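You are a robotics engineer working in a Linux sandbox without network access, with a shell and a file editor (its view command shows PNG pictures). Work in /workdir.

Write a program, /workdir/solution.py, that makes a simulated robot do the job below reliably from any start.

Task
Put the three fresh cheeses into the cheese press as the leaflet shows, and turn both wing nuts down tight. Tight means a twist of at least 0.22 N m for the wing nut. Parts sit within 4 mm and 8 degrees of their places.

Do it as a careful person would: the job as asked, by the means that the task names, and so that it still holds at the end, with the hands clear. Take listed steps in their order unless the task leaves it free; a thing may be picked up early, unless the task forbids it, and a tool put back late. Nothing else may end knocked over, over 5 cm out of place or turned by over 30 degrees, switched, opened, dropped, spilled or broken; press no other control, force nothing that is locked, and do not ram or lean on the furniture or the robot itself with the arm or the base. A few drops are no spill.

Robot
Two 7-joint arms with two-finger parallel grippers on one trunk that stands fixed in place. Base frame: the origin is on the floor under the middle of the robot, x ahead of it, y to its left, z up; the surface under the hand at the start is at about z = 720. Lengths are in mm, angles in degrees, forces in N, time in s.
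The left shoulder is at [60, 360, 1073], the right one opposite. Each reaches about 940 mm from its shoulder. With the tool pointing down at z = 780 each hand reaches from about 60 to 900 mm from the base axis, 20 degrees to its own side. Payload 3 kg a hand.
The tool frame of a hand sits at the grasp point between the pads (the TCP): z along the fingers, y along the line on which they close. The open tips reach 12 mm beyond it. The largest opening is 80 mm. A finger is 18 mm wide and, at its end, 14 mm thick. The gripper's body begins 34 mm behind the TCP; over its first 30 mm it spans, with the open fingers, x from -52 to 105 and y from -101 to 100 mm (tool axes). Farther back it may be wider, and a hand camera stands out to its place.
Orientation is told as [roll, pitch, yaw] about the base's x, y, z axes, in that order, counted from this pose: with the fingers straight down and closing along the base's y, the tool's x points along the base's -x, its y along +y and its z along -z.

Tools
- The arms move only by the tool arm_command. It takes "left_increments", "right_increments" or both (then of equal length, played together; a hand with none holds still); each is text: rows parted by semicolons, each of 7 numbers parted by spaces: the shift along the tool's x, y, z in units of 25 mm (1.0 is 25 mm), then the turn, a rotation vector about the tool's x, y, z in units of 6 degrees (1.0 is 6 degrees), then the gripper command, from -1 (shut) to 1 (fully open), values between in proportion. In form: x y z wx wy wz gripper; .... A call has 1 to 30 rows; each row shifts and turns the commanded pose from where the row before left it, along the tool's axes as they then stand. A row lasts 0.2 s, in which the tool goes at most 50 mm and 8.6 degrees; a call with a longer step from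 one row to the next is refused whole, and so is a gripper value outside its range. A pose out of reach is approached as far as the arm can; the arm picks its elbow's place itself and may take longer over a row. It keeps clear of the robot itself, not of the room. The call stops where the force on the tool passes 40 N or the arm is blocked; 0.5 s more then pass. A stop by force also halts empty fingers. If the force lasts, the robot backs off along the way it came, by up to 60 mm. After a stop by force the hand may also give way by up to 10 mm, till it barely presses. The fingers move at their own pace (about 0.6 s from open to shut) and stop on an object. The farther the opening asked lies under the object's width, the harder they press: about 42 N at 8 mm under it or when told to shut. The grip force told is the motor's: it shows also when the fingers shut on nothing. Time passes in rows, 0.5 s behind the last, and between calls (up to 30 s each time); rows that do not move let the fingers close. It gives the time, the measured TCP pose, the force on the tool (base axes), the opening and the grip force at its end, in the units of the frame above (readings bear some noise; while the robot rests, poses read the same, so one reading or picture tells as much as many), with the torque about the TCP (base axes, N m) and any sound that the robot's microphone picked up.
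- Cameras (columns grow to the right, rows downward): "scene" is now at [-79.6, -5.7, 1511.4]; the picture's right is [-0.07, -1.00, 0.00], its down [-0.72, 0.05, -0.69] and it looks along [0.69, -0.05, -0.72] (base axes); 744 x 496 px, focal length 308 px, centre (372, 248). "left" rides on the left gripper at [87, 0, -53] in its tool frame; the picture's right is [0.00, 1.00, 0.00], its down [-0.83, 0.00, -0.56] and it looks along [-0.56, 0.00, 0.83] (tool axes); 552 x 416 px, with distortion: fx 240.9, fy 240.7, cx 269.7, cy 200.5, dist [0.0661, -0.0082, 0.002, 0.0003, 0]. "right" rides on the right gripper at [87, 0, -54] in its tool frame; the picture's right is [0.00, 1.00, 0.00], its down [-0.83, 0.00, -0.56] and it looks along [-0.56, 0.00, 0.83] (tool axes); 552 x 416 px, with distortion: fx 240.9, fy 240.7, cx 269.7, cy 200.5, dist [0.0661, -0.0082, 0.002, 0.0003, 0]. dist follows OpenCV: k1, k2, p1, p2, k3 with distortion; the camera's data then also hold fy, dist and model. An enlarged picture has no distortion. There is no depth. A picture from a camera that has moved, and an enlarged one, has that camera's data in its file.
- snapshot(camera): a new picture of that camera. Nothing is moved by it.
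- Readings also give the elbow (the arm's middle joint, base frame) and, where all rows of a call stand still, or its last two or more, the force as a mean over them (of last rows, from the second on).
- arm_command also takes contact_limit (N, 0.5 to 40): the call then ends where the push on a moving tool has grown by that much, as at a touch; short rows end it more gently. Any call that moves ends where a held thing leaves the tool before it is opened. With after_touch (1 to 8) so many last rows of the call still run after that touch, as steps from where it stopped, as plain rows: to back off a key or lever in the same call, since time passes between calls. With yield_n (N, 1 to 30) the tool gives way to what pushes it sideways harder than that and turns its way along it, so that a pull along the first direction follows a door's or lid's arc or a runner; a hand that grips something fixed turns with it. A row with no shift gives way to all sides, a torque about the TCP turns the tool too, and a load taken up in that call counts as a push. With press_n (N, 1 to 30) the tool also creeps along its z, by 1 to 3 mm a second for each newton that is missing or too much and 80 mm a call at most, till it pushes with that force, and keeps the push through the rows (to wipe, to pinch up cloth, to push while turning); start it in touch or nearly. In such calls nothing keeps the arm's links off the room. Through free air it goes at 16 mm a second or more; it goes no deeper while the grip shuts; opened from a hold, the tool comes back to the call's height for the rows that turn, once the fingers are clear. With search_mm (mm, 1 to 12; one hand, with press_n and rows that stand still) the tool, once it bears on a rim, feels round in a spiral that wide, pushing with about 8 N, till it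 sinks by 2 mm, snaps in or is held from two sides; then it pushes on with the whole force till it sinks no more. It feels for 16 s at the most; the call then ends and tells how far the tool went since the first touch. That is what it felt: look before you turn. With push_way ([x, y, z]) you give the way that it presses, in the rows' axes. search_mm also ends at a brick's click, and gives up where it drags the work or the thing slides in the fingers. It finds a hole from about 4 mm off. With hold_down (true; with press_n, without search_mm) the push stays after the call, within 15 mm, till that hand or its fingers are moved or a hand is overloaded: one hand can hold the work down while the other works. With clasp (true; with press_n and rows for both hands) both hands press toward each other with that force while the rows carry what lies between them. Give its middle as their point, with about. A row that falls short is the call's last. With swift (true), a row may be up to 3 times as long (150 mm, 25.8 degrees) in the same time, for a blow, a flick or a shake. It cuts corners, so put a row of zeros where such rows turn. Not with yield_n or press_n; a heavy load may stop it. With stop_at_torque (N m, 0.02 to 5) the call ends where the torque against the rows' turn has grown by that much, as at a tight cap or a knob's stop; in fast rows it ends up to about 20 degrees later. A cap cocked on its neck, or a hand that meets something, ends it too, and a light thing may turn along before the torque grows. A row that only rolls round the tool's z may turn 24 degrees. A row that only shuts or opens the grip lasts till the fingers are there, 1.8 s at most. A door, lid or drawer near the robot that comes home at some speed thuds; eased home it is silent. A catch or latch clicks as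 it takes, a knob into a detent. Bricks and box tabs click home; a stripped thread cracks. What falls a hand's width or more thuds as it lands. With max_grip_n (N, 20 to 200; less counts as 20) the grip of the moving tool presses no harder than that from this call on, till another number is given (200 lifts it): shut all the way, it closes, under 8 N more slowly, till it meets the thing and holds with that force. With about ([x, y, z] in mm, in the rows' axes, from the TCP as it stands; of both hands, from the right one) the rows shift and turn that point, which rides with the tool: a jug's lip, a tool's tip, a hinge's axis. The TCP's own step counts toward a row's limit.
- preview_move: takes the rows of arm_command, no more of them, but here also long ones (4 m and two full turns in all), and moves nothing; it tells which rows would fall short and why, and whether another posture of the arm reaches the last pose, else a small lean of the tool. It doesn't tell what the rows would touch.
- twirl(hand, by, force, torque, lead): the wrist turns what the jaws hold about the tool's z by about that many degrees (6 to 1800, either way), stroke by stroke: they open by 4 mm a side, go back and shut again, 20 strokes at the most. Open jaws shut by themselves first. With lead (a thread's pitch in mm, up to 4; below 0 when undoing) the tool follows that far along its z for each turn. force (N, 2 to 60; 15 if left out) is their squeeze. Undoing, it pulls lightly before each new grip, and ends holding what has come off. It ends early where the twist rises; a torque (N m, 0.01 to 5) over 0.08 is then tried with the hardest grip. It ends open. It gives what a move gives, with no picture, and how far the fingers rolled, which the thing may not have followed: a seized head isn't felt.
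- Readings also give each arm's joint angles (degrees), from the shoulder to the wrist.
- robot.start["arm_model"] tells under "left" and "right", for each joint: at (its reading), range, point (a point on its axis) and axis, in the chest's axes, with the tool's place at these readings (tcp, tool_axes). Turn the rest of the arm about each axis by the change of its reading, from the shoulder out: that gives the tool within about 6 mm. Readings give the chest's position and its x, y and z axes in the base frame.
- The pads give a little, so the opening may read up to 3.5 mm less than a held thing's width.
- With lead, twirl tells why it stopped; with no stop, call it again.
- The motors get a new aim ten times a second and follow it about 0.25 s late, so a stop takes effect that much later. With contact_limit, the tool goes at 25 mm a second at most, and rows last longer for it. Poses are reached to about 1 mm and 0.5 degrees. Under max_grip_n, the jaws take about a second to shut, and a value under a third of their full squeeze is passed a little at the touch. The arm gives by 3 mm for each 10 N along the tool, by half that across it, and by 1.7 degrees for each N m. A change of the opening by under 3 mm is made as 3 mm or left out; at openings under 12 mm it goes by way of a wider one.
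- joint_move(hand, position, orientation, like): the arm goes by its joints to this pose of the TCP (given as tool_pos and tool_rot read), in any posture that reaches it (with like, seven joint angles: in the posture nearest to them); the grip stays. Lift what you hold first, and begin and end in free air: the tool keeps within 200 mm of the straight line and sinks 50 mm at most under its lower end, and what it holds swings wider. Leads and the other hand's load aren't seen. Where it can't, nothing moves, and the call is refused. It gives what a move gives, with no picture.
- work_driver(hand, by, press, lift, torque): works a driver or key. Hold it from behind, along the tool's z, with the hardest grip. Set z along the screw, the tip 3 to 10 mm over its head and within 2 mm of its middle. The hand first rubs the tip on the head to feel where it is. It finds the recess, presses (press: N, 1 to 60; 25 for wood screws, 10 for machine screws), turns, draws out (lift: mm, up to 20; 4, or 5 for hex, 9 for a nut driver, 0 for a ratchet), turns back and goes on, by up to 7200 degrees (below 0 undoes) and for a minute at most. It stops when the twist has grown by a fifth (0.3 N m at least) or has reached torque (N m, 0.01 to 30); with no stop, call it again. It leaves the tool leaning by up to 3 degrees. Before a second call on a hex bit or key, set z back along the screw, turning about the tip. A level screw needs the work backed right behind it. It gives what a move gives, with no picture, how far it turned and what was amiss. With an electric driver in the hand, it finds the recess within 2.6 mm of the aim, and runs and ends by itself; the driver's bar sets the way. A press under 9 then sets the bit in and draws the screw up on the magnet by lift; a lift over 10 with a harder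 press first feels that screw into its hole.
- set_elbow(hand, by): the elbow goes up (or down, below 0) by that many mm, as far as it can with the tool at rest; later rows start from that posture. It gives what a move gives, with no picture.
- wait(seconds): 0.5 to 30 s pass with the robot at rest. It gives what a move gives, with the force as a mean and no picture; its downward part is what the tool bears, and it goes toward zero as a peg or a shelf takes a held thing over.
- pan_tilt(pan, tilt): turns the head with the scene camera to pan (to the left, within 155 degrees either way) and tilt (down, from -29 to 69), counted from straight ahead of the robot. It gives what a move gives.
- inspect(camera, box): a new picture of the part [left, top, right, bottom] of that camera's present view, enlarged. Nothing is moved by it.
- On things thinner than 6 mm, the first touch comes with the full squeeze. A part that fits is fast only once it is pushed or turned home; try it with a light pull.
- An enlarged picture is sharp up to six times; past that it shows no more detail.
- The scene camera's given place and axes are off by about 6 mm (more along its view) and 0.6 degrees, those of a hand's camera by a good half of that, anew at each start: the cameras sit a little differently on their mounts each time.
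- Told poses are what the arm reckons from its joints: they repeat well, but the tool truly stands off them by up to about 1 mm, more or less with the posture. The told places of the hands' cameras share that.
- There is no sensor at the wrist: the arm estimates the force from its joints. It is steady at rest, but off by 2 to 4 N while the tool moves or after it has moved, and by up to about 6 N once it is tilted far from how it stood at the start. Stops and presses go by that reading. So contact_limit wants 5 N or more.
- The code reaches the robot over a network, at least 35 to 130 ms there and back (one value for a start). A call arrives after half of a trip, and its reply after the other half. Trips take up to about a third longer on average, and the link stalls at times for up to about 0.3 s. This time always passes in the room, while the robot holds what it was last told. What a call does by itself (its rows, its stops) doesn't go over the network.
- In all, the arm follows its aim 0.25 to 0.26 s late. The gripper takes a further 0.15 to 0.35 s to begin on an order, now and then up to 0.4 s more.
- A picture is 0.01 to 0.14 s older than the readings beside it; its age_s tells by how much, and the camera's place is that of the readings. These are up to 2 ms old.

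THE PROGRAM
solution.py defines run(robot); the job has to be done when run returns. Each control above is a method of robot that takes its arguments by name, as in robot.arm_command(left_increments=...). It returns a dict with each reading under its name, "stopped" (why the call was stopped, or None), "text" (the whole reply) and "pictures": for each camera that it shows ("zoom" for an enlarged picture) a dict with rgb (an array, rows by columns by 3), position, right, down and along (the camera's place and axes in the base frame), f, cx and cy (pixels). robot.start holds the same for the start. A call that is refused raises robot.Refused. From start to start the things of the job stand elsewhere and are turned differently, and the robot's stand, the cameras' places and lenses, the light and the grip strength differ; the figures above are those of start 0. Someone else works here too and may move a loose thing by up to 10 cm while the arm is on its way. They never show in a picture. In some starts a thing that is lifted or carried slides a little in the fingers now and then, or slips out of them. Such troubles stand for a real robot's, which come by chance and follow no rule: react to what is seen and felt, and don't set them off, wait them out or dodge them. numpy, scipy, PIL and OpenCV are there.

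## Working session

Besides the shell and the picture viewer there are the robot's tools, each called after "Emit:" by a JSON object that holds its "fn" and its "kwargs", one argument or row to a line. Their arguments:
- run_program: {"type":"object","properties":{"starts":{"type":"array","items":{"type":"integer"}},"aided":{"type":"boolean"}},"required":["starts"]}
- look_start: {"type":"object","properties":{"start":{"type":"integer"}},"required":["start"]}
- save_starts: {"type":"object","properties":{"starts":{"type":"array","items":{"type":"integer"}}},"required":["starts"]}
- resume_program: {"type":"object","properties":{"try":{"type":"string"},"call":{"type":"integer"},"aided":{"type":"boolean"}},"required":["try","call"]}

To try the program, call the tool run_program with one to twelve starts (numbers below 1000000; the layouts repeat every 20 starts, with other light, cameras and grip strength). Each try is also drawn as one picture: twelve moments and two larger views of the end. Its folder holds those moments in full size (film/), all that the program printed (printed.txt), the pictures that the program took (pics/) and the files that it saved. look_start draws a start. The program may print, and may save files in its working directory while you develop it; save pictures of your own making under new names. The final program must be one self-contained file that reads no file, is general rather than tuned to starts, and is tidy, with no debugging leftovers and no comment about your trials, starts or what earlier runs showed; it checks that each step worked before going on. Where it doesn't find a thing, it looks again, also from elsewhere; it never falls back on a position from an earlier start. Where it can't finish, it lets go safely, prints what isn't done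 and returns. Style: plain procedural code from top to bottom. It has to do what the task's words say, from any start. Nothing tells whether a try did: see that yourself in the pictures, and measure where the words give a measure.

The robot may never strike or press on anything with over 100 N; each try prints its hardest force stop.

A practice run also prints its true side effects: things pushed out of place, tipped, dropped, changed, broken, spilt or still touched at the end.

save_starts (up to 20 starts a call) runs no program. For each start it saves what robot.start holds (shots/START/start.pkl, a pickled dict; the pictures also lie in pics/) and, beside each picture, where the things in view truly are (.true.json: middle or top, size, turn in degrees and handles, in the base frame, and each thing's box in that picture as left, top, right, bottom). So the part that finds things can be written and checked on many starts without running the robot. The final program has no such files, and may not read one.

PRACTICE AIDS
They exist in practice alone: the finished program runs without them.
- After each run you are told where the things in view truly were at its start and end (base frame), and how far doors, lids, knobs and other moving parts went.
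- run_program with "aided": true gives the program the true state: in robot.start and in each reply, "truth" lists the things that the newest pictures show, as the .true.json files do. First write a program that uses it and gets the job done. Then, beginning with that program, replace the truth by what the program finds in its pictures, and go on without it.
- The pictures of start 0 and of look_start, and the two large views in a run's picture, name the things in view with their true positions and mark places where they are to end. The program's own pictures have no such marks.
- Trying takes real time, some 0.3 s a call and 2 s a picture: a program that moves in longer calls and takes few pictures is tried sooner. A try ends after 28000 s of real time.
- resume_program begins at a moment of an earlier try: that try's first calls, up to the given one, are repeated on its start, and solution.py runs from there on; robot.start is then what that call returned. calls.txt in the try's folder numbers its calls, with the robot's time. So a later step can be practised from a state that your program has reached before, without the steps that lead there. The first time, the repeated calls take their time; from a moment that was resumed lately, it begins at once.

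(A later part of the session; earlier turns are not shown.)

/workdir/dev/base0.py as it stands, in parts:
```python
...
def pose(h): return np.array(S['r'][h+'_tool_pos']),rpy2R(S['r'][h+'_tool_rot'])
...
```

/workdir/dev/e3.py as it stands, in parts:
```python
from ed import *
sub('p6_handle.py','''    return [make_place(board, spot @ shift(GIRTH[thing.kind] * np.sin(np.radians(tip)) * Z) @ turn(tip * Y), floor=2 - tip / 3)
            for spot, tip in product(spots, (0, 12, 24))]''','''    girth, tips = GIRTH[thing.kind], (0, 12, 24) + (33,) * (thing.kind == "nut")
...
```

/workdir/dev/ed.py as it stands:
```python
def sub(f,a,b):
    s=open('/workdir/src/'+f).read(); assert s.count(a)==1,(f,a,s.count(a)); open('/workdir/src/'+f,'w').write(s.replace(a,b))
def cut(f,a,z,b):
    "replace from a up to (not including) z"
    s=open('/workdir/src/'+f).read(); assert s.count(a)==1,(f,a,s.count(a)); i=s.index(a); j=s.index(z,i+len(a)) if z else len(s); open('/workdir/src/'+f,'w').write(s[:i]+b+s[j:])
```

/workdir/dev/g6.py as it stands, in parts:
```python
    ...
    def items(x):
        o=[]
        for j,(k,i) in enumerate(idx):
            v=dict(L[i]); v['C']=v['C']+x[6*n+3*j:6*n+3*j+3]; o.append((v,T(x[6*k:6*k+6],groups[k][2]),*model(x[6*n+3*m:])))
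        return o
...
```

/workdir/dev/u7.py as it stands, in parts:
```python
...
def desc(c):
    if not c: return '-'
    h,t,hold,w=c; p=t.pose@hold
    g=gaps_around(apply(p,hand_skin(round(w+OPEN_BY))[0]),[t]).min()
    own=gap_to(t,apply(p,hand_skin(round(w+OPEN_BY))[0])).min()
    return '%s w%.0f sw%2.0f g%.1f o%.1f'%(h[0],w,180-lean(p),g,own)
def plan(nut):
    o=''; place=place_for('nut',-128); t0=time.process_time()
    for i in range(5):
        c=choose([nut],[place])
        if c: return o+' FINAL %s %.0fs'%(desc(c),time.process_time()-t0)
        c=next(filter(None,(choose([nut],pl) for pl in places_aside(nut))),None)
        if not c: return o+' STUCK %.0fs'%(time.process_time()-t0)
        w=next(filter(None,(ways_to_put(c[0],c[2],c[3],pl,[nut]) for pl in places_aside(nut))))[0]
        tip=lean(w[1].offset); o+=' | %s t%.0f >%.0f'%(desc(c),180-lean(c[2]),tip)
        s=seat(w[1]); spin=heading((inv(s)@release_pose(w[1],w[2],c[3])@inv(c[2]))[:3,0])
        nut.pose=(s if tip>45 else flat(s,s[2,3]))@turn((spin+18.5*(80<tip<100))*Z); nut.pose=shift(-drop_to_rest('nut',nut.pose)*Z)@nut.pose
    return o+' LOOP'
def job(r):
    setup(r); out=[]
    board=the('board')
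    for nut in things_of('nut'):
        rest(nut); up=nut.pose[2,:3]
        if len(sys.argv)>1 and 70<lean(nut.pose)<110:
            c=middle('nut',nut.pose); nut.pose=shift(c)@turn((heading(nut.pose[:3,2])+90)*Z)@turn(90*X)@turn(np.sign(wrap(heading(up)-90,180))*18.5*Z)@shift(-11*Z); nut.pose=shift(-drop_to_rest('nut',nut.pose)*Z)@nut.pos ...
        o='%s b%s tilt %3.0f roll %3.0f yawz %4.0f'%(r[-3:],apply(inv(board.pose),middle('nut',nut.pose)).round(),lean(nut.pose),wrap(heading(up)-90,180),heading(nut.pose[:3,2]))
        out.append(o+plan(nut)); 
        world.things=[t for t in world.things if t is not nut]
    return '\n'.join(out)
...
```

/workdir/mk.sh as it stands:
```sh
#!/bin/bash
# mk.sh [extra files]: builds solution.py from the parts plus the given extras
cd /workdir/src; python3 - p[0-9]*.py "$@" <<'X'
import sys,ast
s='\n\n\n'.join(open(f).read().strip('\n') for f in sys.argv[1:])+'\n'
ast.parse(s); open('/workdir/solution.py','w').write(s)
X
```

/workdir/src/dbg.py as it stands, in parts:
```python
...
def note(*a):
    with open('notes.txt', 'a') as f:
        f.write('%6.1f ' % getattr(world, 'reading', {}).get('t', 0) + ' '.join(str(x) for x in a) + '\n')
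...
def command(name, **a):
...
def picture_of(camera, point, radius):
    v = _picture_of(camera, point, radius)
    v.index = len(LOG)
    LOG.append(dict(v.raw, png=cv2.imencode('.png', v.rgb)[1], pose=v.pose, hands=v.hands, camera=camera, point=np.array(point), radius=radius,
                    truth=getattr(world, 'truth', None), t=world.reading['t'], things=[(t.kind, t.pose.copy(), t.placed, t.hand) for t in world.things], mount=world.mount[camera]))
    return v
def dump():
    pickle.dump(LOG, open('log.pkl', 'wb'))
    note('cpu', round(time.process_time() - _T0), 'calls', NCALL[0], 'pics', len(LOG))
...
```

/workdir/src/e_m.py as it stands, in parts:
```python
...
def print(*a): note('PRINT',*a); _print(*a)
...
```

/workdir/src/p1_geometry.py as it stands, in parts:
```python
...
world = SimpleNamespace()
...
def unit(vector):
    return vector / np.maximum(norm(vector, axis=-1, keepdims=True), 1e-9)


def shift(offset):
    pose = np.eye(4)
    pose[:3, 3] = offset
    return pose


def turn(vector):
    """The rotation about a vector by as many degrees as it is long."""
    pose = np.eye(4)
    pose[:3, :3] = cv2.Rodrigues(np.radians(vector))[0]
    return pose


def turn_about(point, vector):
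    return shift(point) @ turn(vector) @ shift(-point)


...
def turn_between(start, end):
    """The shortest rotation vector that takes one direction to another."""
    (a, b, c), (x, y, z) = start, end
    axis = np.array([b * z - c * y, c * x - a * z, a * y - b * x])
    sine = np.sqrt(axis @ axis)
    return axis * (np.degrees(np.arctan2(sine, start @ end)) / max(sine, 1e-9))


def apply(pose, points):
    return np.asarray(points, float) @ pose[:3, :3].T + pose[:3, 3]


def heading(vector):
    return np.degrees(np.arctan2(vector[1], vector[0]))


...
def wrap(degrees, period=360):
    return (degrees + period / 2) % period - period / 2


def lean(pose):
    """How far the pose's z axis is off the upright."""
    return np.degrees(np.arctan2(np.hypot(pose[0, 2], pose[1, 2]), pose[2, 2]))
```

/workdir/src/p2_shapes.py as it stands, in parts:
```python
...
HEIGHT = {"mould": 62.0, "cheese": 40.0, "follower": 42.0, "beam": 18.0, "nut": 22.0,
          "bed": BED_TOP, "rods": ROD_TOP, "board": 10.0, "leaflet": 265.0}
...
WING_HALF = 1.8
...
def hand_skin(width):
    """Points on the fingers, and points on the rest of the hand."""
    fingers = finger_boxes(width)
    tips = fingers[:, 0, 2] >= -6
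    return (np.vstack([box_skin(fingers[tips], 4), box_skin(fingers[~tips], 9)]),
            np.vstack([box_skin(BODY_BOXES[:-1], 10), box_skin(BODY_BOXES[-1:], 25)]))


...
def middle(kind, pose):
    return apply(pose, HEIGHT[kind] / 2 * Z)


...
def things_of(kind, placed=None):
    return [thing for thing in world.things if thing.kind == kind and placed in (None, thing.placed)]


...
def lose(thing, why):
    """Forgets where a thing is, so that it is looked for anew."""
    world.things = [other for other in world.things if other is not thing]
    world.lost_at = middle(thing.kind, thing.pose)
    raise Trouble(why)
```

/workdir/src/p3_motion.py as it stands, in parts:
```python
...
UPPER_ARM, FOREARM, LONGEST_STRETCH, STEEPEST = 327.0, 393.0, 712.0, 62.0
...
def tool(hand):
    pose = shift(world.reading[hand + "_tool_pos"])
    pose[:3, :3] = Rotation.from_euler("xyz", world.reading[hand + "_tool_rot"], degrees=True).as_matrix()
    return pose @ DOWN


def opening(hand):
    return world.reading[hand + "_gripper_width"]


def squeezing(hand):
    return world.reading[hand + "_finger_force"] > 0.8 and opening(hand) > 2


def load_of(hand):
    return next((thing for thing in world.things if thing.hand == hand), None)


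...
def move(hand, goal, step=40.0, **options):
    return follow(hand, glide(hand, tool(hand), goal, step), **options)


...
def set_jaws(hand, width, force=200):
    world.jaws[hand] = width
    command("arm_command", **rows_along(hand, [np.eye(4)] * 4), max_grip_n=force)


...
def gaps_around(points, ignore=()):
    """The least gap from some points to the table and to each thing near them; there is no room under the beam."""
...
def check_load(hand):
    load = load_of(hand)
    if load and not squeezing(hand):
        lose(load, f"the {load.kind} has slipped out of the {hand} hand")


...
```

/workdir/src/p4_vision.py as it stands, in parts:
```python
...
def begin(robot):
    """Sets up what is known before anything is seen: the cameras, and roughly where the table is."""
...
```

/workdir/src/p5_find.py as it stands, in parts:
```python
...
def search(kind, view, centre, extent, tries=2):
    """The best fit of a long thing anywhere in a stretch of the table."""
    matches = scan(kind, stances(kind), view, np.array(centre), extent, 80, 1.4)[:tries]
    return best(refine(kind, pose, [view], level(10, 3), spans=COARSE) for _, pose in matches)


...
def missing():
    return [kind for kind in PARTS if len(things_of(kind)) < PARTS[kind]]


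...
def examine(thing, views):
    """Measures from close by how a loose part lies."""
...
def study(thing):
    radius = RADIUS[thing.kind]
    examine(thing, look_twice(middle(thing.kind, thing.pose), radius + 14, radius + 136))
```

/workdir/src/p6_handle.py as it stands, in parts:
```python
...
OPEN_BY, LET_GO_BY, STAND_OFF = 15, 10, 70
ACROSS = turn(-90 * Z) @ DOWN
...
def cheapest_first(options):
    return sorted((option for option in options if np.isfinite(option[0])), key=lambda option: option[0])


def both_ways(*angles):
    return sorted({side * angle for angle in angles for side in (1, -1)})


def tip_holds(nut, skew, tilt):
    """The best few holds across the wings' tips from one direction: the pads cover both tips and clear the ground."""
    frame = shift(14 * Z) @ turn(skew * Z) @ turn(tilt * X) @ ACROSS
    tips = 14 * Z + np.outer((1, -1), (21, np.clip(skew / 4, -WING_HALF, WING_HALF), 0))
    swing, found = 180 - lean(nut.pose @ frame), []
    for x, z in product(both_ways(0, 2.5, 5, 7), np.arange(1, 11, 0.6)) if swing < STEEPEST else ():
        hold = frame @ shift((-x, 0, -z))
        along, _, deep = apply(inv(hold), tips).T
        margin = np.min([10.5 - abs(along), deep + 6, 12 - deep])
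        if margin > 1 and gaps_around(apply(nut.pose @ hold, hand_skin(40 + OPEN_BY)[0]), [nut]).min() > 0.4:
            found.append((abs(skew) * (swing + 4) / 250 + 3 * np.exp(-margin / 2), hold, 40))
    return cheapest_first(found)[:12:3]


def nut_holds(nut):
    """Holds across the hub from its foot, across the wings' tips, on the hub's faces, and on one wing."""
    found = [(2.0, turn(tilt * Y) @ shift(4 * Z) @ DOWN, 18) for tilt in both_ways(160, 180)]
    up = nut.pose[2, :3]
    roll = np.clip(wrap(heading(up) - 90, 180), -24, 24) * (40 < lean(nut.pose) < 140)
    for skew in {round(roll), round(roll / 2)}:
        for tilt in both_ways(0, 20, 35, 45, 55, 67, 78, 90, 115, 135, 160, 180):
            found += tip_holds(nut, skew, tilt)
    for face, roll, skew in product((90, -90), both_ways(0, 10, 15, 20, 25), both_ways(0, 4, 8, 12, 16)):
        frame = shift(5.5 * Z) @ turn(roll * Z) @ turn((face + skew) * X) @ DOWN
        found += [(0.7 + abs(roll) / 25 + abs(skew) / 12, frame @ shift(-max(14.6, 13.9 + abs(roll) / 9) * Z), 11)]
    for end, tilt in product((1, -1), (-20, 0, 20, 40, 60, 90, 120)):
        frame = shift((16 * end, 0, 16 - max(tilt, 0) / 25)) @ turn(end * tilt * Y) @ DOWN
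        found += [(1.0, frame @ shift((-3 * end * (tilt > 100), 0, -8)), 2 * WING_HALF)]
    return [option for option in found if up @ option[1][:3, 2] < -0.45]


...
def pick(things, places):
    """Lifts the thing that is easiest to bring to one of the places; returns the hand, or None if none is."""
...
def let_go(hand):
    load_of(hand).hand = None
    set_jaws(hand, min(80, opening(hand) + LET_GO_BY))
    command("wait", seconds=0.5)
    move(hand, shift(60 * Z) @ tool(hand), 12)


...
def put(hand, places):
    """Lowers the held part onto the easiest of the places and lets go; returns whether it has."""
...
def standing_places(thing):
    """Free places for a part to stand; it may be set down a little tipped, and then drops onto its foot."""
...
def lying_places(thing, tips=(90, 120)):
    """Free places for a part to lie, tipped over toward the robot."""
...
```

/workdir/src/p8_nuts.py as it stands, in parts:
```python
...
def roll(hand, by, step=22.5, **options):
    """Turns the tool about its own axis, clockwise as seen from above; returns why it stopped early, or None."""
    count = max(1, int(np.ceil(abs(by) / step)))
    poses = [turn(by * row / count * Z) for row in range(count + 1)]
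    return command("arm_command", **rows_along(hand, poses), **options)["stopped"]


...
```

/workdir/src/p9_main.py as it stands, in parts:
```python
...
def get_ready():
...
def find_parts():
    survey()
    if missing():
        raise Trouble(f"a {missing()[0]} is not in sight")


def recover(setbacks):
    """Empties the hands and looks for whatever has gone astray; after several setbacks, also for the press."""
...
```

```bash
cd /workdir; cp -r src bak/src_270730; cd dev; cat > x.py <<'E'
from ed import *
cut('p6_handle.py','def tip_holds(','def nut_holds(','''def tip_holds(nut, skew, tilt):
    """The best few holds across the wings' tips from one direction.

    The pads clear the ground, and they cover both tips even if the nut lies a few millimetres off.
    """
    frame = shift(14 * Z) @ turn(skew * Z) @ turn(tilt * X) @ ACROSS
    if 180 - lean(nut.pose @ frame) > STEEPEST:
        return []
    errors, found = np.linspace(-5, 5, 21), []
    tips = 14 * Z + np.outer((1, -1), (21, np.clip(skew / 4, -WING_HALF, WING_HALF), 0))
    tips = tips[:, None] + np.outer(errors, unit(np.cross(frame[:3, 1], nut.pose[2, :3])))
    for x, z in product(both_ways(0, 2, 4, 6), np.arange(1, 11, 0.4)):
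        hold = frame @ shift((-x, 0, -z))
        along, _, deep = apply(inv(hold), tips).T
        margins = np.min([9.5 - abs(along), deep + 6, 12 - deep], axis=(0, 2))
        leeway = abs(errors[margins < 1]).min(initial=6)
        if leeway >= 3 and gaps_around(apply(nut.pose @ hold, hand_skin(40 + OPEN_BY)[0]), [nut]).min() > 0.4:
            found.append((abs(skew) / 20 + 6 * np.exp(-margins / 1.5).mean(), hold, 40))
    return cheapest_first(found)[:12:3]


''')
sub('p6_handle.py','both_ways(0, 20, 35, 45, 55, 67, 78, 90, 115, 135, 160, 180)','both_ways(0, 20, 35, 45, 55, 67, 78, 84, 90, 115, 135, 160, 180)')
E
cat ed.py; python3 x.py; sed -n '/^def tip_holds/,/^def holds/p' ../src/p6_handle.py | tail -22 | head -8
sed -i "s/return '%s w%.0f sw%2.0f g%.1f o%.1f'%(h\[0\],w,180-lean(p),g,own)/return '%s w%.0f sw%2.0f g%.1f'%(h[0],w,180-lean(p),g)+(' a%s'%apply(inv(hold),14*Z)[::2].round(1) if w==40 else '')/; s/' FINAL %s %.0fs'%(desc(c),/' F%s %.0fs'%('',/; s/o='%s b%s tilt %3.0f roll %3.0f yawz %4.0f'%(r\[-3:\],apply(inv(board.pose),middle('nut',nut.pose)).round(),lean(nut.pose),wrap(heading(up)-90,180),heading(nut.pose\[:3,2\]))/o=r[-3:]/" u7.py; export OMP_NUM_THREADS=1; time python3 u7.py real | cut -c1-160
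```

```text
def sub(f,a,b):
    s=open('/workdir/src/'+f).read(); assert s.count(a)==1,(f,a,s.count(a)); open('/workdir/src/'+f,'w').write(s.replace(a,b))
def cut(f,a,z,b):
    "replace from a up to (not including) z"
    s=open('/workdir/src/'+f).read(); assert s.count(a)==1,(f,a,s.count(a)); i=s.index(a); j=s.index(z,i+len(a)) if z else len(s); open('/workdir/src/'+f,'w').write(s[:i]+b+s[j:])
            found.append((abs(skew) / 20 + 6 * np.exp(-margins / 1.5).mean(), hold, 40))
    return cheapest_first(found)[:12:3]


def nut_holds(nut):
    """Holds across the hub from its foot, across the wings' tips, on the hub's faces, and on one wing."""
    found = [(2.0, turn(tilt * Y) @ shift(4 * Z) @ DOWN, 18) for tilt in both_ways(160, 180)]
    up = nut.pose[2, :3]
007 | r w40 sw36 g1.1 a[-4.  5.] t55 >33 F 5s
007 | r w11 sw18 g5.9 t90 >90 | r w40 sw12 g0.7 a[2.  5.4] t78 >33 F 10s
101 | r w40 sw12 g0.7 a[2.  5.4] t78 >33 F 4s
101 | r w40 sw25 g0.5 a[-4.   5.4] t115 >90 | r w40 sw12 g0.7 a[2.  5.4] t78 >33 F 9s
102 | r w40 sw12 g0.7 a[2.  5.4] t78 >33 F 3s
102 | r w40 sw12 g0.7 a[2.  5.4] t78 >33 F 4s
103 | r w40 sw12 g0.7 a[4. 5.] t78 >33 F 2s
103 | r w11 sw 8 g10.6 t90 >90 | r w40 sw12 g0.7 a[2.  5.4] t78 >33 F 10s
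104 | r w11 sw18 g8.0 t90 >90 | r w40 sw12 g0.7 a[2.  5.4] t78 >33 F 11s
104 | r w11 sw 4 g2.0 t90 >90 | l w40 sw12 g0.7 a[2.  5.4] t78 >33 F 10s
105 | r w40 sw12 g0.5 a[2.  4.6] t78 >33 F 4s
105 | r w40 sw12 g0.4 a[4.  5.4] t78 >33 F 4s
106 | r w11 sw 1 g2.8 t90 >90 | r w40 sw12 g0.7 a[2.  5.4] t78 >33 F 10s
106 | r w11 sw 8 g0.6 t90 >90 | l w40 sw12 g0.7 a[2.  5.4] t78 >33 F 9s
107 | r w40 sw 7 g0.5 a[0.  7.8] t115 >90 | r w40 sw12 g0.7 a[2.  5.4] t78 >33 F 11s
107 | r w40 sw 6 g0.6 a[2.  5.8] t84 >33 F 4s
108 | r w11 sw18 g8.6 t90 >90 | r w40 sw12 g0.7 a[2.  5.4] t78 >33 F 11s
108 | r w40 sw12 g0.8 a[2.  5.4] t78 >33 F 4s
109 | r w40 sw36 g1.7 a[0.  5.4] t55 >33 F 3s
109 | r w40 sw12 g0.7 a[2.  5.4] t78 >33 F 3s
110 | r w11 sw 8 g0.6 t90 >90 | r w40 sw12 g0.7 a[2.  5.4] t78 >33 F 9s
110 | r w11 sw12 g6.3 t78 >90 | r w40 sw12 g0.7 a[2.  5.4] t78 >33 F 8s
111 | r w40 sw12 g0.4 a[4.  5.4] t78 >33 F 4s
111 | r w11 sw10 g4.3 t98 >90 | l w40 sw12 g0.7 a[2.  5.4] t78 >33 F 9s
112 | r w40 sw 6 g0.5 a[4.  5.8] t84 >33 F 3s
112 | r w11 sw 4 g2.0 t90 >90 | l w40 sw12 g0.7 a[2.  5.4] t78 >33 F 10s
113 | r w11 sw18 g8.6 t90 >90 | r w40 sw12 g0.7 a[2.  5.4] t78 >33 F 12s
113 | r w11 sw18 g8.6 t90 >90 | r w40 sw12 g0.7 a[2.  5.4] t78 >33 F 10s
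114 | r w40 sw12 g0.7 a[2.  5.4] t78 >33 F 3s
114 F 0s
115 | r w40 sw 6 g0.5 a[4.  5.8] t84 >33 F 2s
115 | r w11 sw 8 g9.0 t82 >90 | l w40 sw12 g0.7 a[2.  5.4] t78 >33 F 8s
116 | r w40 sw12 g0.7 a[4.  5.8] t78 >33 F 3s
116 | r w40 sw12 g0.7 a[2.  5.4] t78 >33 F 4s
117 | r w11 sw18 g7.9 t90 >90 | r w40 sw12 g0.7 a[2.  5.4] t78 >33 F 10s
117 | r w40 sw12 g0.7 a[2.  5.4] t78 >33 F 4s
118 | r w40 sw12 g0.7 a[2.  5.4] t78 >33 F 3s
118 | r w11 sw18 g7.9 t90 >90 | r w40 sw12 g0.7 a[2.  5.4] t78 >33 F 10s
119 | r w40 sw12 g0.7 a[2.  5.4] t78 >33 F 4s
119 | r w40 sw 6 g0.5 a[4.  5.8] t84 >33 F 4s
real	2m8.985s
user	4m9.898s
sys	0m0.224s
```

```bash
cd /workdir; cat > src/e_t.py <<'E'
FORCE=[35]
def grip(hand, thing, width):
    set_jaws(hand, 0, FORCE[0] if width==40 else 35); command("wait", seconds=0.8)
    w=[opening(hand)]; f=world.reading[hand+'_finger_force']; T=tool(hand); world.T=T
    if abs(opening(hand) - width) > 6 or not squeezing(hand):
        note('TIPS',FORCE[0],world.desc,'MISS',w,f)
        set_jaws(hand, width + OPEN_BY); move(hand, tool(hand) @ shift(-STAND_OFF * Z), 12)
        lose(thing, f"the fingers have missed the {thing.kind}")
    if width==40:
        move(hand,shift(3*Z)@T,1); w.append(opening(hand)); command('wait',seconds=.6); w.append(opening(hand))
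        world.w=w; note('TIPS',FORCE[0],world.desc,w,f)
    grasp = inv(T) @ thing.pose
    if abs(grasp[1, 2]) < 0.1:
        grasp = turn_about(apply(grasp, HEIGHT[thing.kind] / 2 * Z), turn_between(grasp[:3, 2], unit(grasp[:3, 2] * (1, 0, 1)))) @ grasp
        grasp[1, 3] = 0
    thing.hand, thing.grasp = hand, grasp
_rf=reach_for
def reach_for(hand,thing,pose):
    e=rng.uniform(-1.5,1.5,2)*(opening(hand)>45); h=inv(thing.pose)@pose
    world.desc='t%.0f sw%.0f roll%.0f a%.0f e%.1f'%(180-lean(h),180-lean(pose),wrap(heading(thing.pose[2,:3])-90,180),apply(inv(h),14*Z)[0],unit(pose[:2,0])@e)
    _rf(hand,thing,shift((*e,0))@pose)
rng=np.random.default_rng(1)
def run(robot):
    begin(robot); get_ready(); find_parts(); n=0; fresh=False
    for i in range(40):
      if n>=COUNT: break
      try:
        if missing() or load_of('left') or load_of('right'): recover(1); fresh=False
        nuts=things_of('nut'); nut=nuts[0] if n<COUNT/2 else nuts[-1]
        if not fresh or n==COUNT/2: study(nut)
        FORCE[0]=(20,35)[n%2]; fresh=False
        if lean(nut.pose)<40:
            hand=pick([nut],lying_places(nut,(65,)))
            if not hand: break
            put(hand,lying_places(nut,(65,))); continue
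        n+=1
        hand=pick([nut],standing_places(nut))
        if not hand:
            n-=1; hand=pick([nut],lying_places(nut))
            if not hand: n=COUNT/2 if n<COUNT/2 else COUNT; continue
            put(hand,lying_places(nut)); continue
        command('wait',seconds=1); note('HELD',opening(hand),apply(nut.grasp,[(21,0,14),(-21,0,14)])[:,::2].round(1).tolist()); check_load(hand)
        move(hand,shift(1*Z)@world.T,4,contact_limit=6); let_go(hand); fresh=True
        examine(nut,[picture_of(hand,middle('nut',nut.pose),44)])
        if abs(wrap(heading(nut.pose[2,:3])-90,180))<12 or n%4==0: fresh=False
      except Trouble as t: print(t); fresh=False
    dump()
COUNT=16
E
./mk.sh dbg.py e_t.py
```

```text
(no output)
```

Emit:
{"fn": "run_program", "kwargs": {
  "starts": [120,122,121,124,128,129,77,132],
  "aided": true
}}

```text
start 120: the program ran to its end; ended at 1996 s after 1302 calls; force stops 1, the hardest at 40 N; side effects: none; picture: runs/052_start120/film.png
truly, at the start (base frame, mm): press bed middle [801.0, -42.0, 802.0], turned 88.0 degrees; cheese mould middle [678.0, 165.0, 761.0], turned -90.0 degrees; fresh cheese middle [718.0, -280.0, 752.0], turned -79.0 degrees; wooden follower middle [753.0, 192.0, 751.0], turned -100.0 degrees; cheese mould middle [678.0, 255.0, 761.0], turned -90.0 degrees; fresh cheese middle [817.0, -484.0, 746.0], turned 15.0 degrees; wooden follower middle [831.0, 253.0, 751.0], turned -169.0 degrees; cheese mould middle [612.0, 408.0, 756.0], turned 75.0 degrees; fresh cheese middle [791.0, -363.0, 750.0], turned -157.0 degrees; wooden follower middle [757.0, 399.0, 747.0], turned 70.0 degrees; press beam middle [663.0, -45.0, 751.0], turned -90.0 degrees; wing nut middle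 [615.0, -334.0, 729.0], turned -179.0 degrees; wing nut middle [674.0, -477.0, 731.0], turned -177.0 degrees; draining board middle [735.0, -45.0, 731.0], turned -90.0 degrees
truly, at the end (base frame, mm): press bed middle [800.0, -42.0, 802.0], turned 88.0 degrees; cheese mould middle [678.0, 165.0, 761.0], turned -90.0 degrees; fresh cheese middle [717.0, -279.0, 752.0], turned -79.0 degrees; wooden follower middle [753.0, 193.0, 751.0], turned -100.0 degrees; cheese mould middle [678.0, 255.0, 761.0], turned -90.0 degrees; fresh cheese middle [816.0, -484.0, 746.0], turned 16.0 degrees; wooden follower middle [831.0, 253.0, 751.0], turned -170.0 degrees; cheese mould middle [612.0, 408.0, 756.0], turned 75.0 degrees; fresh cheese middle [790.0, -363.0, 750.0], turned -157.0 degrees; wooden follower middle [757.0, 400.0, 747.0], turned 70.0 degrees; press beam middle [663.0, -45.0, 751.0], turned -90.0 degrees; wing nut middle [604.0, 21.0, 732.0], turned 8.0 degrees; wing nut middle [680.0, -476.0, 731.0], turned -180.0 degrees; draining board middle [734.0, -44.0, 731.0], turned -90.0 degrees; wrapped cheese middle [595.0, -720.0, 740.0], turned -94.0 degrees; cheese press leaflet middle [991.0, -237.0, 853.0], turned -86.0 degrees
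a nut is not where it was
a nut is not where it was
the fingers have missed the nut
the fingers have missed the nut
a nut is not where it was

start 122: the program crashed; ended at 232 s after 138 calls; force stops 0; side effects: none; picture: runs/052_start122/film.png
truly, at the start (base frame, mm): press bed middle [769.0, -72.0, 802.0], turned -88.0 degrees; cheese mould middle [669.0, 162.0, 761.0], turned 19.0 degrees; fresh cheese middle [629.0, -332.0, 752.0], turned -170.0 degrees; wooden follower middle [774.0, 121.0, 751.0], turned -3.0 degrees; cheese mould middle [840.0, 321.0, 757.0], turned 6.0 degrees; fresh cheese middle [722.0, -363.0, 752.0], turned -86.0 degrees; wooden follower middle [645.0, 378.0, 741.0], turned 26.0 degrees; cheese mould middle [671.0, 259.0, 761.0], turned 164.0 degrees; fresh cheese middle [797.0, -290.0, 750.0], turned 97.0 degrees; wooden follower middle [777.0, 242.0, 751.0], turned -14.0 degrees; press beam middle [647.0, -76.0, 751.0], turned -88.0 degrees; wing nut middle [825.0, -467.0, 739.0], turned -120.0 degrees; wrapped cheese middle [595.0, -720.0, 740.0], turned -94.0 degrees; pasta box middle [690.0, -740.0, 750.0], turned -87.0 degrees
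truly, at the end (base frame, mm): press bed middle [769.0, -72.0, 802.0], turned -88.0 degrees; cheese mould middle [669.0, 162.0, 761.0], turned 19.0 degrees; fresh cheese middle [630.0, -332.0, 752.0], turned -170.0 degrees; wooden follower middle [774.0, 121.0, 751.0], turned -3.0 degrees; cheese mould middle [840.0, 321.0, 757.0], turned 6.0 degrees; fresh cheese middle [722.0, -363.0, 752.0], turned -86.0 degrees; wooden follower middle [645.0, 378.0, 741.0], turned 26.0 degrees; cheese mould middle [671.0, 259.0, 761.0], turned 164.0 degrees; fresh cheese middle [797.0, -290.0, 750.0], turned 97.0 degrees; wooden follower middle [777.0, 242.0, 751.0], turned -14.0 degrees; press beam middle [647.0, -76.0, 751.0], turned -88.0 degrees; wing nut middle [802.0, -418.0, 739.0], turned 16.0 degrees; wing nut middle [873.0, -480.0, 728.0], turned -119.0 degrees; address label middle [830.0, -750.0, 795.0], turned -90.0 degrees; pasta box middle [690.0, -740.0, 750.0], turned -87.0 degrees; label feeder middle [856.0, -750.0, 757.0], turned -90.0 degrees
the nut has slipped out of the right hand
the fingers have missed the nut
Traceback (most recent call last):
  File "solution.py", line 2064, in run
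    FORCE[0]=(20,35)[n%2]; fresh=False
             ~~~~~~~^^^^^
TypeError: tuple indices must be integers or slices, not float

start 121: the program ran to its end; ended at 1522 s after 924 calls; force stops 0; side effects: none; picture: runs/052_start121/film.png
truly, at the start (base frame, mm): press bed middle [779.0, 90.0, 802.0], turned -92.0 degrees; cheese mould middle [649.0, 306.0, 761.0], turned -76.0 degrees; fresh cheese middle [631.0, -122.0, 752.0], turned 80.0 degrees; wooden follower middle [743.0, 356.0, 751.0], turned -35.0 degrees; cheese mould middle [605.0, 475.0, 756.0], turned 87.0 degrees; fresh cheese middle [663.0, -193.0, 752.0], turned -92.0 degrees; wooden follower middle [838.0, 380.0, 751.0], turned 0.0 degrees; cheese mould middle [750.0, 481.0, 761.0], turned -75.0 degrees; fresh cheese middle [583.0, -246.0, 745.0], turned 116.0 degrees; wooden follower middle [657.0, 388.0, 751.0], turned 79.0 degrees; press beam middle [657.0, 95.0, 751.0], turned -92.0 degrees; wing nut middle [843.0, -176.0, 729.0], turned 83.0 degrees; wing nut middle [796.0, -307.0, 739.0], turned 77.0 degrees; draining board middle [729.0, 92.0, 731.0], turned -92.0 degrees
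truly, at the end (base frame, mm): press bed middle [779.0, 90.0, 802.0], turned -92.0 degrees; cheese mould middle [649.0, 306.0, 761.0], turned -76.0 degrees; fresh cheese middle [631.0, -122.0, 752.0], turned 80.0 degrees; wooden follower middle [743.0, 356.0, 751.0], turned -35.0 degrees; cheese mould middle [605.0, 475.0, 756.0], turned 87.0 degrees; fresh cheese middle [663.0, -193.0, 752.0], turned -92.0 degrees; wooden follower middle [838.0, 380.0, 751.0], turned 0.0 degrees; cheese mould middle [750.0, 481.0, 761.0], turned -75.0 degrees; fresh cheese middle [583.0, -246.0, 745.0], turned 116.0 degrees; wooden follower middle [658.0, 388.0, 751.0], turned 79.0 degrees; press beam middle [657.0, 95.0, 751.0], turned -92.0 degrees; wing nut middle [586.0, 54.0, 729.0], turned -121.0 degrees; wing nut middle [797.0, -292.0, 739.0], turned 85.0 degrees; draining board middle [729.0, 92.0, 731.0], turned -92.0 degrees; wrapped cheese middle [595.0, -620.0, 740.0], turned -94.0 degrees; pasta box middle [690.0, -640.0, 750.0], turned -87.0 degrees
the fingers have missed the nut
the nut has slipped out of the left hand
the fingers have missed the nut

start 124: the program ran to its end; ended at 682 s after 422 calls; force stops 0; side effects: none; picture: runs/052_start124/film.png
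truly, at the start (base frame, mm): press bed middle [820.0, -90.0, 802.0], turned -90.0 degrees; cheese mould middle [699.0, 136.0, 761.0], turned -179.0 degrees; fresh cheese middle [700.0, -286.0, 752.0], turned 36.0 degrees; wooden follower middle [637.0, 38.0, 746.0], turned -2.0 degrees; cheese mould middle [795.0, 159.0, 761.0], turned 125.0 degrees; fresh cheese middle [798.0, -530.0, 746.0], turned -32.0 degrees; wooden follower middle [901.0, 153.0, 747.0], turned -51.0 degrees; cheese mould middle [745.0, 359.0, 756.0], turned 12.0 degrees; fresh cheese middle [712.0, -369.0, 752.0], turned 22.0 degrees; wooden follower middle [832.0, 346.0, 748.0], turned 34.0 degrees; press beam middle [698.0, -90.0, 751.0], turned -90.0 degrees; wing nut middle [637.0, -503.0, 729.0], turned 95.0 degrees; wing nut middle [783.0, -363.0, 739.0], turned 17.0 degrees; draining board middle [770.0, -90.0, 731.0], turned -90.0 degrees
truly, at the end (base frame, mm): press bed middle [820.0, -90.0, 802.0], turned -90.0 degrees; cheese mould middle [699.0, 136.0, 761.0], turned -179.0 degrees; fresh cheese middle [700.0, -286.0, 752.0], turned 36.0 degrees; wooden follower middle [637.0, 38.0, 746.0], turned -2.0 degrees; cheese mould middle [795.0, 159.0, 761.0], turned 125.0 degrees; fresh cheese middle [798.0, -530.0, 746.0], turned -32.0 degrees; wooden follower middle [901.0, 153.0, 746.0], turned -51.0 degrees; cheese mould middle [745.0, 359.0, 756.0], turned 12.0 degrees; fresh cheese middle [712.0, -369.0, 752.0], turned 22.0 degrees; wooden follower middle [832.0, 346.0, 748.0], turned 35.0 degrees; press beam middle [698.0, -90.0, 751.0], turned -90.0 degrees; wing nut middle [645.0, -148.0, 733.0], turned -18.0 degrees; wing nut middle [610.0, -63.0, 731.0], turned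 -70.0 degrees; draining board middle [770.0, -90.0, 731.0], turned -90.0 degrees; cheese press leaflet middle [1039.0, -334.0, 853.0], turned -78.0 degrees
the fingers have missed the nut
the fingers have missed the nut
a nut is not where it was
the fingers have missed the nut

start 128: the program ran to its end; ended at 2083 s after 1344 calls; force stops 0; side effects: none; picture: runs/052_start128/film.png
truly, at the start (base frame, mm): press bed middle [782.0, -20.0, 802.0], turned -89.0 degrees; cheese mould middle [858.0, 399.0, 756.0], turned -2.0 degrees; fresh cheese middle [635.0, -350.0, 752.0], turned -55.0 degrees; wooden follower middle [646.0, 186.0, 751.0], turned 118.0 degrees; cheese mould middle [863.0, 181.0, 756.0], turned 71.0 degrees; fresh cheese middle [801.0, -272.0, 750.0], turned 12.0 degrees; wooden follower middle [775.0, 280.0, 751.0], turned -89.0 degrees; cheese mould middle [683.0, 386.0, 761.0], turned -126.0 degrees; fresh cheese middle [816.0, -466.0, 745.0], turned 16.0 degrees; wooden follower middle [641.0, 269.0, 751.0], turned -59.0 degrees; press beam middle [660.0, -23.0, 751.0], turned -89.0 degrees; wing nut middle [705.0, -377.0, 741.0], turned 115.0 degrees; wing nut middle [711.0, -305.0, 741.0], turned -52.0 degrees; draining board middle [732.0, -21.0, 731.0], turned -89.0 degrees
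truly, at the end (base frame, mm): press bed middle [782.0, -20.0, 802.0], turned -89.0 degrees; cheese mould middle [858.0, 399.0, 756.0], turned -2.0 degrees; fresh cheese middle [635.0, -350.0, 752.0], turned -55.0 degrees; wooden follower middle [646.0, 186.0, 751.0], turned 118.0 degrees; cheese mould middle [864.0, 181.0, 756.0], turned 71.0 degrees; fresh cheese middle [801.0, -272.0, 750.0], turned 12.0 degrees; wooden follower middle [775.0, 280.0, 751.0], turned -89.0 degrees; cheese mould middle [683.0, 386.0, 761.0], turned -126.0 degrees; fresh cheese middle [816.0, -467.0, 745.0], turned 16.0 degrees; wooden follower middle [641.0, 269.0, 751.0], turned -59.0 degrees; press beam middle [660.0, -23.0, 751.0], turned -89.0 degrees; wing nut middle [579.0, 16.0, 728.0], turned -88.0 degrees; wing nut middle [731.0, -317.0, 738.0], turned -31.0 degrees; draining board middle [732.0, -21.0, 731.0], turned -89.0 degrees
the fingers have missed the nut
the nut has slipped out of the right hand
a nut is not where it was
the fingers have missed the nut

start 129: the program ran to its end; ended at 564 s after 383 calls; force stops 0; side effects: none; picture: runs/052_start129/film.png
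truly, at the start (base frame, mm): press bed middle [749.0, -53.0, 802.0], turned 86.0 degrees; cheese mould middle [709.0, 364.0, 761.0], turned -85.0 degrees; fresh cheese middle [674.0, -487.0, 745.0], turned -160.0 degrees; wooden follower middle [751.0, 258.0, 751.0], turned -18.0 degrees; cheese mould middle [581.0, 387.0, 756.0], turned -75.0 degrees; fresh cheese middle [589.0, -319.0, 745.0], turned -75.0 degrees; wooden follower middle [854.0, 177.0, 746.0], turned -87.0 degrees; cheese mould middle [622.0, 258.0, 761.0], turned -60.0 degrees; fresh cheese middle [729.0, -335.0, 751.0], turned -161.0 degrees; wooden follower middle [856.0, 348.0, 746.0], turned -162.0 degrees; press beam middle [648.0, -40.0, 751.0], turned -90.0 degrees; wing nut middle [773.0, -454.0, 739.0], turned 175.0 degrees; wing nut middle [825.0, -399.0, 739.0], turned -129.0 degrees; draining board middle [720.0, -40.0, 731.0], turned -90.0 degrees; cheese press leaflet middle [996.0, -259.0, 853.0], turned -92.0 degrees
truly, at the end (base frame, mm): press bed middle [750.0, -53.0, 802.0], turned 87.0 degrees; cheese mould middle [709.0, 364.0, 761.0], turned -84.0 degrees; fresh cheese middle [675.0, -488.0, 745.0], turned -162.0 degrees; wooden follower middle [751.0, 258.0, 751.0], turned -18.0 degrees; cheese mould middle [581.0, 387.0, 756.0], turned -75.0 degrees; fresh cheese middle [589.0, -319.0, 745.0], turned -75.0 degrees; wooden follower middle [855.0, 177.0, 746.0], turned -88.0 degrees; cheese mould middle [622.0, 257.0, 761.0], turned -60.0 degrees; fresh cheese middle [732.0, -335.0, 751.0], turned -161.0 degrees; wooden follower middle [857.0, 348.0, 746.0], turned -163.0 degrees; press beam middle [649.0, -41.0, 751.0], turned -90.0 degrees; wing nut middle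 [774.0, -455.0, 739.0], turned -180.0 degrees; wing nut middle [848.0, -408.0, 731.0], turned -121.0 degrees; cheese press leaflet middle [996.0, -259.0, 853.0], turned -92.0 degrees; address label middle [830.0, -750.0, 795.0], turned -90.0 degrees; label feeder middle [856.0, -750.0, 757.0], turned -90.0 degrees
a nut is not where it was

start 77: the program ran to its end; ended at 1271 s after 853 calls; force stops 1, the hardest at 40 N; side effects: none; picture: runs/052_start77/film.png
truly, at the start (base frame, mm): press bed middle [774.0, -7.0, 802.0], turned -87.0 degrees; cheese mould middle [639.0, 389.0, 761.0], turned 117.0 degrees; fresh cheese middle [769.0, -243.0, 750.0], turned -78.0 degrees; wooden follower middle [677.0, 276.0, 751.0], turned -74.0 degrees; cheese mould middle [582.0, 293.0, 758.0], turned -90.0 degrees; fresh cheese middle [797.0, -446.0, 746.0], turned -140.0 degrees; wooden follower middle [750.0, 200.0, 751.0], turned -60.0 degrees; cheese mould middle [846.0, 261.0, 756.0], turned 18.0 degrees; fresh cheese middle [679.0, -462.0, 745.0], turned 92.0 degrees; wooden follower middle [834.0, 349.0, 747.0], turned -132.0 degrees; press beam middle [652.0, -14.0, 751.0], turned -87.0 degrees; wing nut middle [614.0, -308.0, 729.0], turned -161.0 degrees; wing nut middle [701.0, -358.0, 741.0], turned -74.0 degrees; draining board middle [724.0, -10.0, 731.0], turned -87.0 degrees
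truly, at the end (base frame, mm): press bed middle [774.0, -7.0, 802.0], turned -87.0 degrees; cheese mould middle [639.0, 389.0, 761.0], turned 117.0 degrees; fresh cheese middle [769.0, -243.0, 750.0], turned -78.0 degrees; wooden follower middle [677.0, 276.0, 751.0], turned -74.0 degrees; cheese mould middle [582.0, 293.0, 758.0], turned -90.0 degrees; fresh cheese middle [797.0, -446.0, 746.0], turned -140.0 degrees; wooden follower middle [750.0, 200.0, 751.0], turned -60.0 degrees; cheese mould middle [846.0, 261.0, 756.0], turned 18.0 degrees; fresh cheese middle [679.0, -462.0, 745.0], turned 92.0 degrees; wooden follower middle [834.0, 349.0, 747.0], turned -132.0 degrees; press beam middle [652.0, -14.0, 751.0], turned -87.0 degrees; wing nut middle [569.0, 37.0, 729.0], turned -83.0 degrees; wing nut middle [563.0, 119.0, 729.0], turned 94.0 degrees; draining board middle [724.0, -10.0, 731.0], turned -87.0 degrees; wrapped cheese middle [595.0, -720.0, 740.0], turned -94.0 degrees; pasta box middle [690.0, -740.0, 750.0], turned -87.0 degrees
the nut has slipped out of the right hand
the fingers have missed the nut
the fingers have missed the nut
the fingers have missed the nut

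start 132: the program ran to its end; ended at 966 s after 661 calls; force stops 0; side effects: none; picture: runs/052_start132/film.png
truly, at the start (base frame, mm): press bed middle [771.0, -71.0, 802.0], turned 92.0 degrees; cheese mould middle [686.0, 261.0, 761.0], turned 134.0 degrees; fresh cheese middle [633.0, -256.0, 752.0], turned -171.0 degrees; wooden follower middle [648.0, 149.0, 751.0], turned 90.0 degrees; cheese mould middle [856.0, 249.0, 756.0], turned 3.0 degrees; fresh cheese middle [625.0, -330.0, 752.0], turned 79.0 degrees; wooden follower middle [585.0, 354.0, 746.0], turned 119.0 degrees; cheese mould middle [695.0, 361.0, 761.0], turned -145.0 degrees; fresh cheese middle [782.0, -476.0, 747.0], turned 152.0 degrees; wooden follower middle [825.0, 351.0, 751.0], turned 94.0 degrees; press beam middle [648.0, -40.0, 751.0], turned -90.0 degrees; wing nut middle [611.0, -483.0, 729.0], turned -159.0 degrees; wing nut middle [714.0, -344.0, 739.0], turned -144.0 degrees; draining board middle [720.0, -40.0, 731.0], turned -90.0 degrees
truly, at the end (base frame, mm): press bed middle [771.0, -71.0, 802.0], turned 92.0 degrees; cheese mould middle [686.0, 261.0, 761.0], turned 134.0 degrees; fresh cheese middle [633.0, -256.0, 752.0], turned -171.0 degrees; wooden follower middle [648.0, 149.0, 751.0], turned 90.0 degrees; cheese mould middle [856.0, 249.0, 756.0], turned 2.0 degrees; fresh cheese middle [625.0, -330.0, 752.0], turned 79.0 degrees; wooden follower middle [585.0, 354.0, 746.0], turned 119.0 degrees; cheese mould middle [695.0, 361.0, 761.0], turned -145.0 degrees; fresh cheese middle [782.0, -476.0, 747.0], turned 152.0 degrees; wooden follower middle [825.0, 351.0, 751.0], turned 94.0 degrees; press beam middle [648.0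, -40.0, 751.0], turned -90.0 degrees; wing nut middle [589.0, 54.0, 729.0], turned -101.0 degrees; wing nut middle [592.0, -126.0, 729.0], turned 110.0 degrees; draining board middle [720.0, -40.0, 731.0], turned -90.0 degrees; cheese press leaflet middle [1018.0, -187.0, 853.0], turned -88.0 degrees
the fingers have missed the nut
a nut is not where it was
the nut has slipped out of the right hand
the nut has slipped out of the right hand
the fingers have missed the nut
```

```bash
cd /workdir; for d in runs/052*; do echo "== $d"; grep -E "TIPS|HELD|PRINT|reach_for|STOP" $d/notes.txt | awk '/reach_for/{r=$0; sub(/.*reach_for/,"",r); next} /STOP/{s=s (/as much/?"T":/left the/?"L":"F"); next} /TIPS/{printf "\n%s %s %s",$0,s,r; s=""; next} /HELD/{printf " H"; s=""; next} {printf " | %s", substr($0,14,30); s=""}' | sed 's/  */ /g; s/TIPS //' | grep -E "MISS|\|" | cut -c1-170; echo "held: $(grep -c HELD $d/notes.txt) of $(grep -c TIPS $d/notes.txt)"; done
```

```text
== runs/052_start120
1114.9 20 t78 sw12 roll-20 a2 e-0.5 MISS [0.0] 17.4 L 
1597.6 35 t115 sw7 roll1 a-0 e0.7 MISS [48.1] 0.1 F 
held: 12 of 36
== runs/052_start121
1060.7 20 t67 sw23 roll18 a2 e1.4 MISS [10.5] 16.6 TL 
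1462.7 20 t67 sw23 roll-19 a2 e1.0 MISS [10.9] 18.3 
held: 13 of 26
== runs/052_start122
 185.6 35 t84 sw6 roll20 a-2 e1.0 MISS [0.0] 0.1 L 
held: 0 of 2
== runs/052_start124
 246.1 20 t78 sw12 roll-19 a-2 e-0.8 MISS [27.2] 15.8 T 
 417.4 35 t67 sw23 roll20 a2 e0.6 MISS [0.0] 20.8 T 
 653.3 35 t67 sw23 roll-19 a2 e0.0 MISS [0.0] 21.6 T 
held: 5 of 8
== runs/052_start128
 191.9 20 t78 sw12 roll-20 a-2 e0.6 MISS [10.8] 18.0 TL 
 541.6 35 t67 sw23 roll-19 a2 e0.9 MISS [0.0] 19.5 T 
held: 5 of 38
== runs/052_start129
held: 12 of 12
== runs/052_start132
 237.1 20 t67 sw23 roll19 a2 e-1.0 MISS [0.0] 18.7 TL 
 907.5 20 t67 sw23 roll-18 a2 e0.2 MISS [10.6] 17.3 T 
held: 13 of 20
== runs/052_start77
 870.6 35 t67 sw23 roll-19 a2 e1.4 MISS [0.0] 20.2 T 
1121.3 20 t67 sw23 roll-20 a2 e0.4 MISS [0.0] 20.5 
1267.6 35 t78 sw11 roll18 a2 e1.0 MISS [42.8] 0.0 F 
held: 12 of 24
```

```bash
cd /workdir; cat > dev/tips3.py <<'E'
import glob,re,sys,collections
st=collections.defaultdict(lambda:[0,0])
for f in sorted(glob.glob('/workdir/runs/%s*/notes.txt'%sys.argv[1])):
    L=open(f).read().split('\n')
    for i,l in enumerate(L):
        if ' TIPS ' in l:
            ch=next(m for m in L[i::-1] if 'choose ->' in m); ex=next(m for m in L[i::-1] if 'examine' in m); rf=next(m for m in L[i::-1] if 'reach_for' in m)
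            bad='MISS' in l
            for m in L[i+1:i+5]:
                if 'slipped' in m or 'SLIP' in m: bad=True
                if 'fit_load' in m: break
            t,sw,ro=re.search(r't(\d+) sw(\d+) roll(-?\d+)',l).groups()
            k=(t,abs(int(ro))>12); st[k][0]+=1; st[k][1]+=bad
            if bad or len(sys.argv)>2 and sys.argv[2] in f: print(f.split('/')[-2][9:],re.sub(r' +',' ',l.replace('TIPS','')+' | '+re.search(r"(left|right) nut (.*) w 40",ch).group(0).replace('nut at','').replace('w 40','')+ex.split('ERR')[1].split('tilt')[0]+rf.split('reach_for')[1])[:190],'BAD'*bad)
print(sorted(st.items()))
E
python3 dev/tips3.py 052 start121
```

```text
Traceback (most recent call last):
  File "/workdir/dev/tips3.py", line 7, in <module>
    ch=next(m for m in L[i::-1] if 'choose ->' in m); ex=next(m for m in L[i::-1] if 'examine' in m); rf=next(m for m in L[i::-1] if 'reach_for' in m)
                                                                                                         ~~~~^^^^^^^^^^^^^^^^^^^^^^^^^^^^^^^^^^^^^^^^^
StopIteration
```

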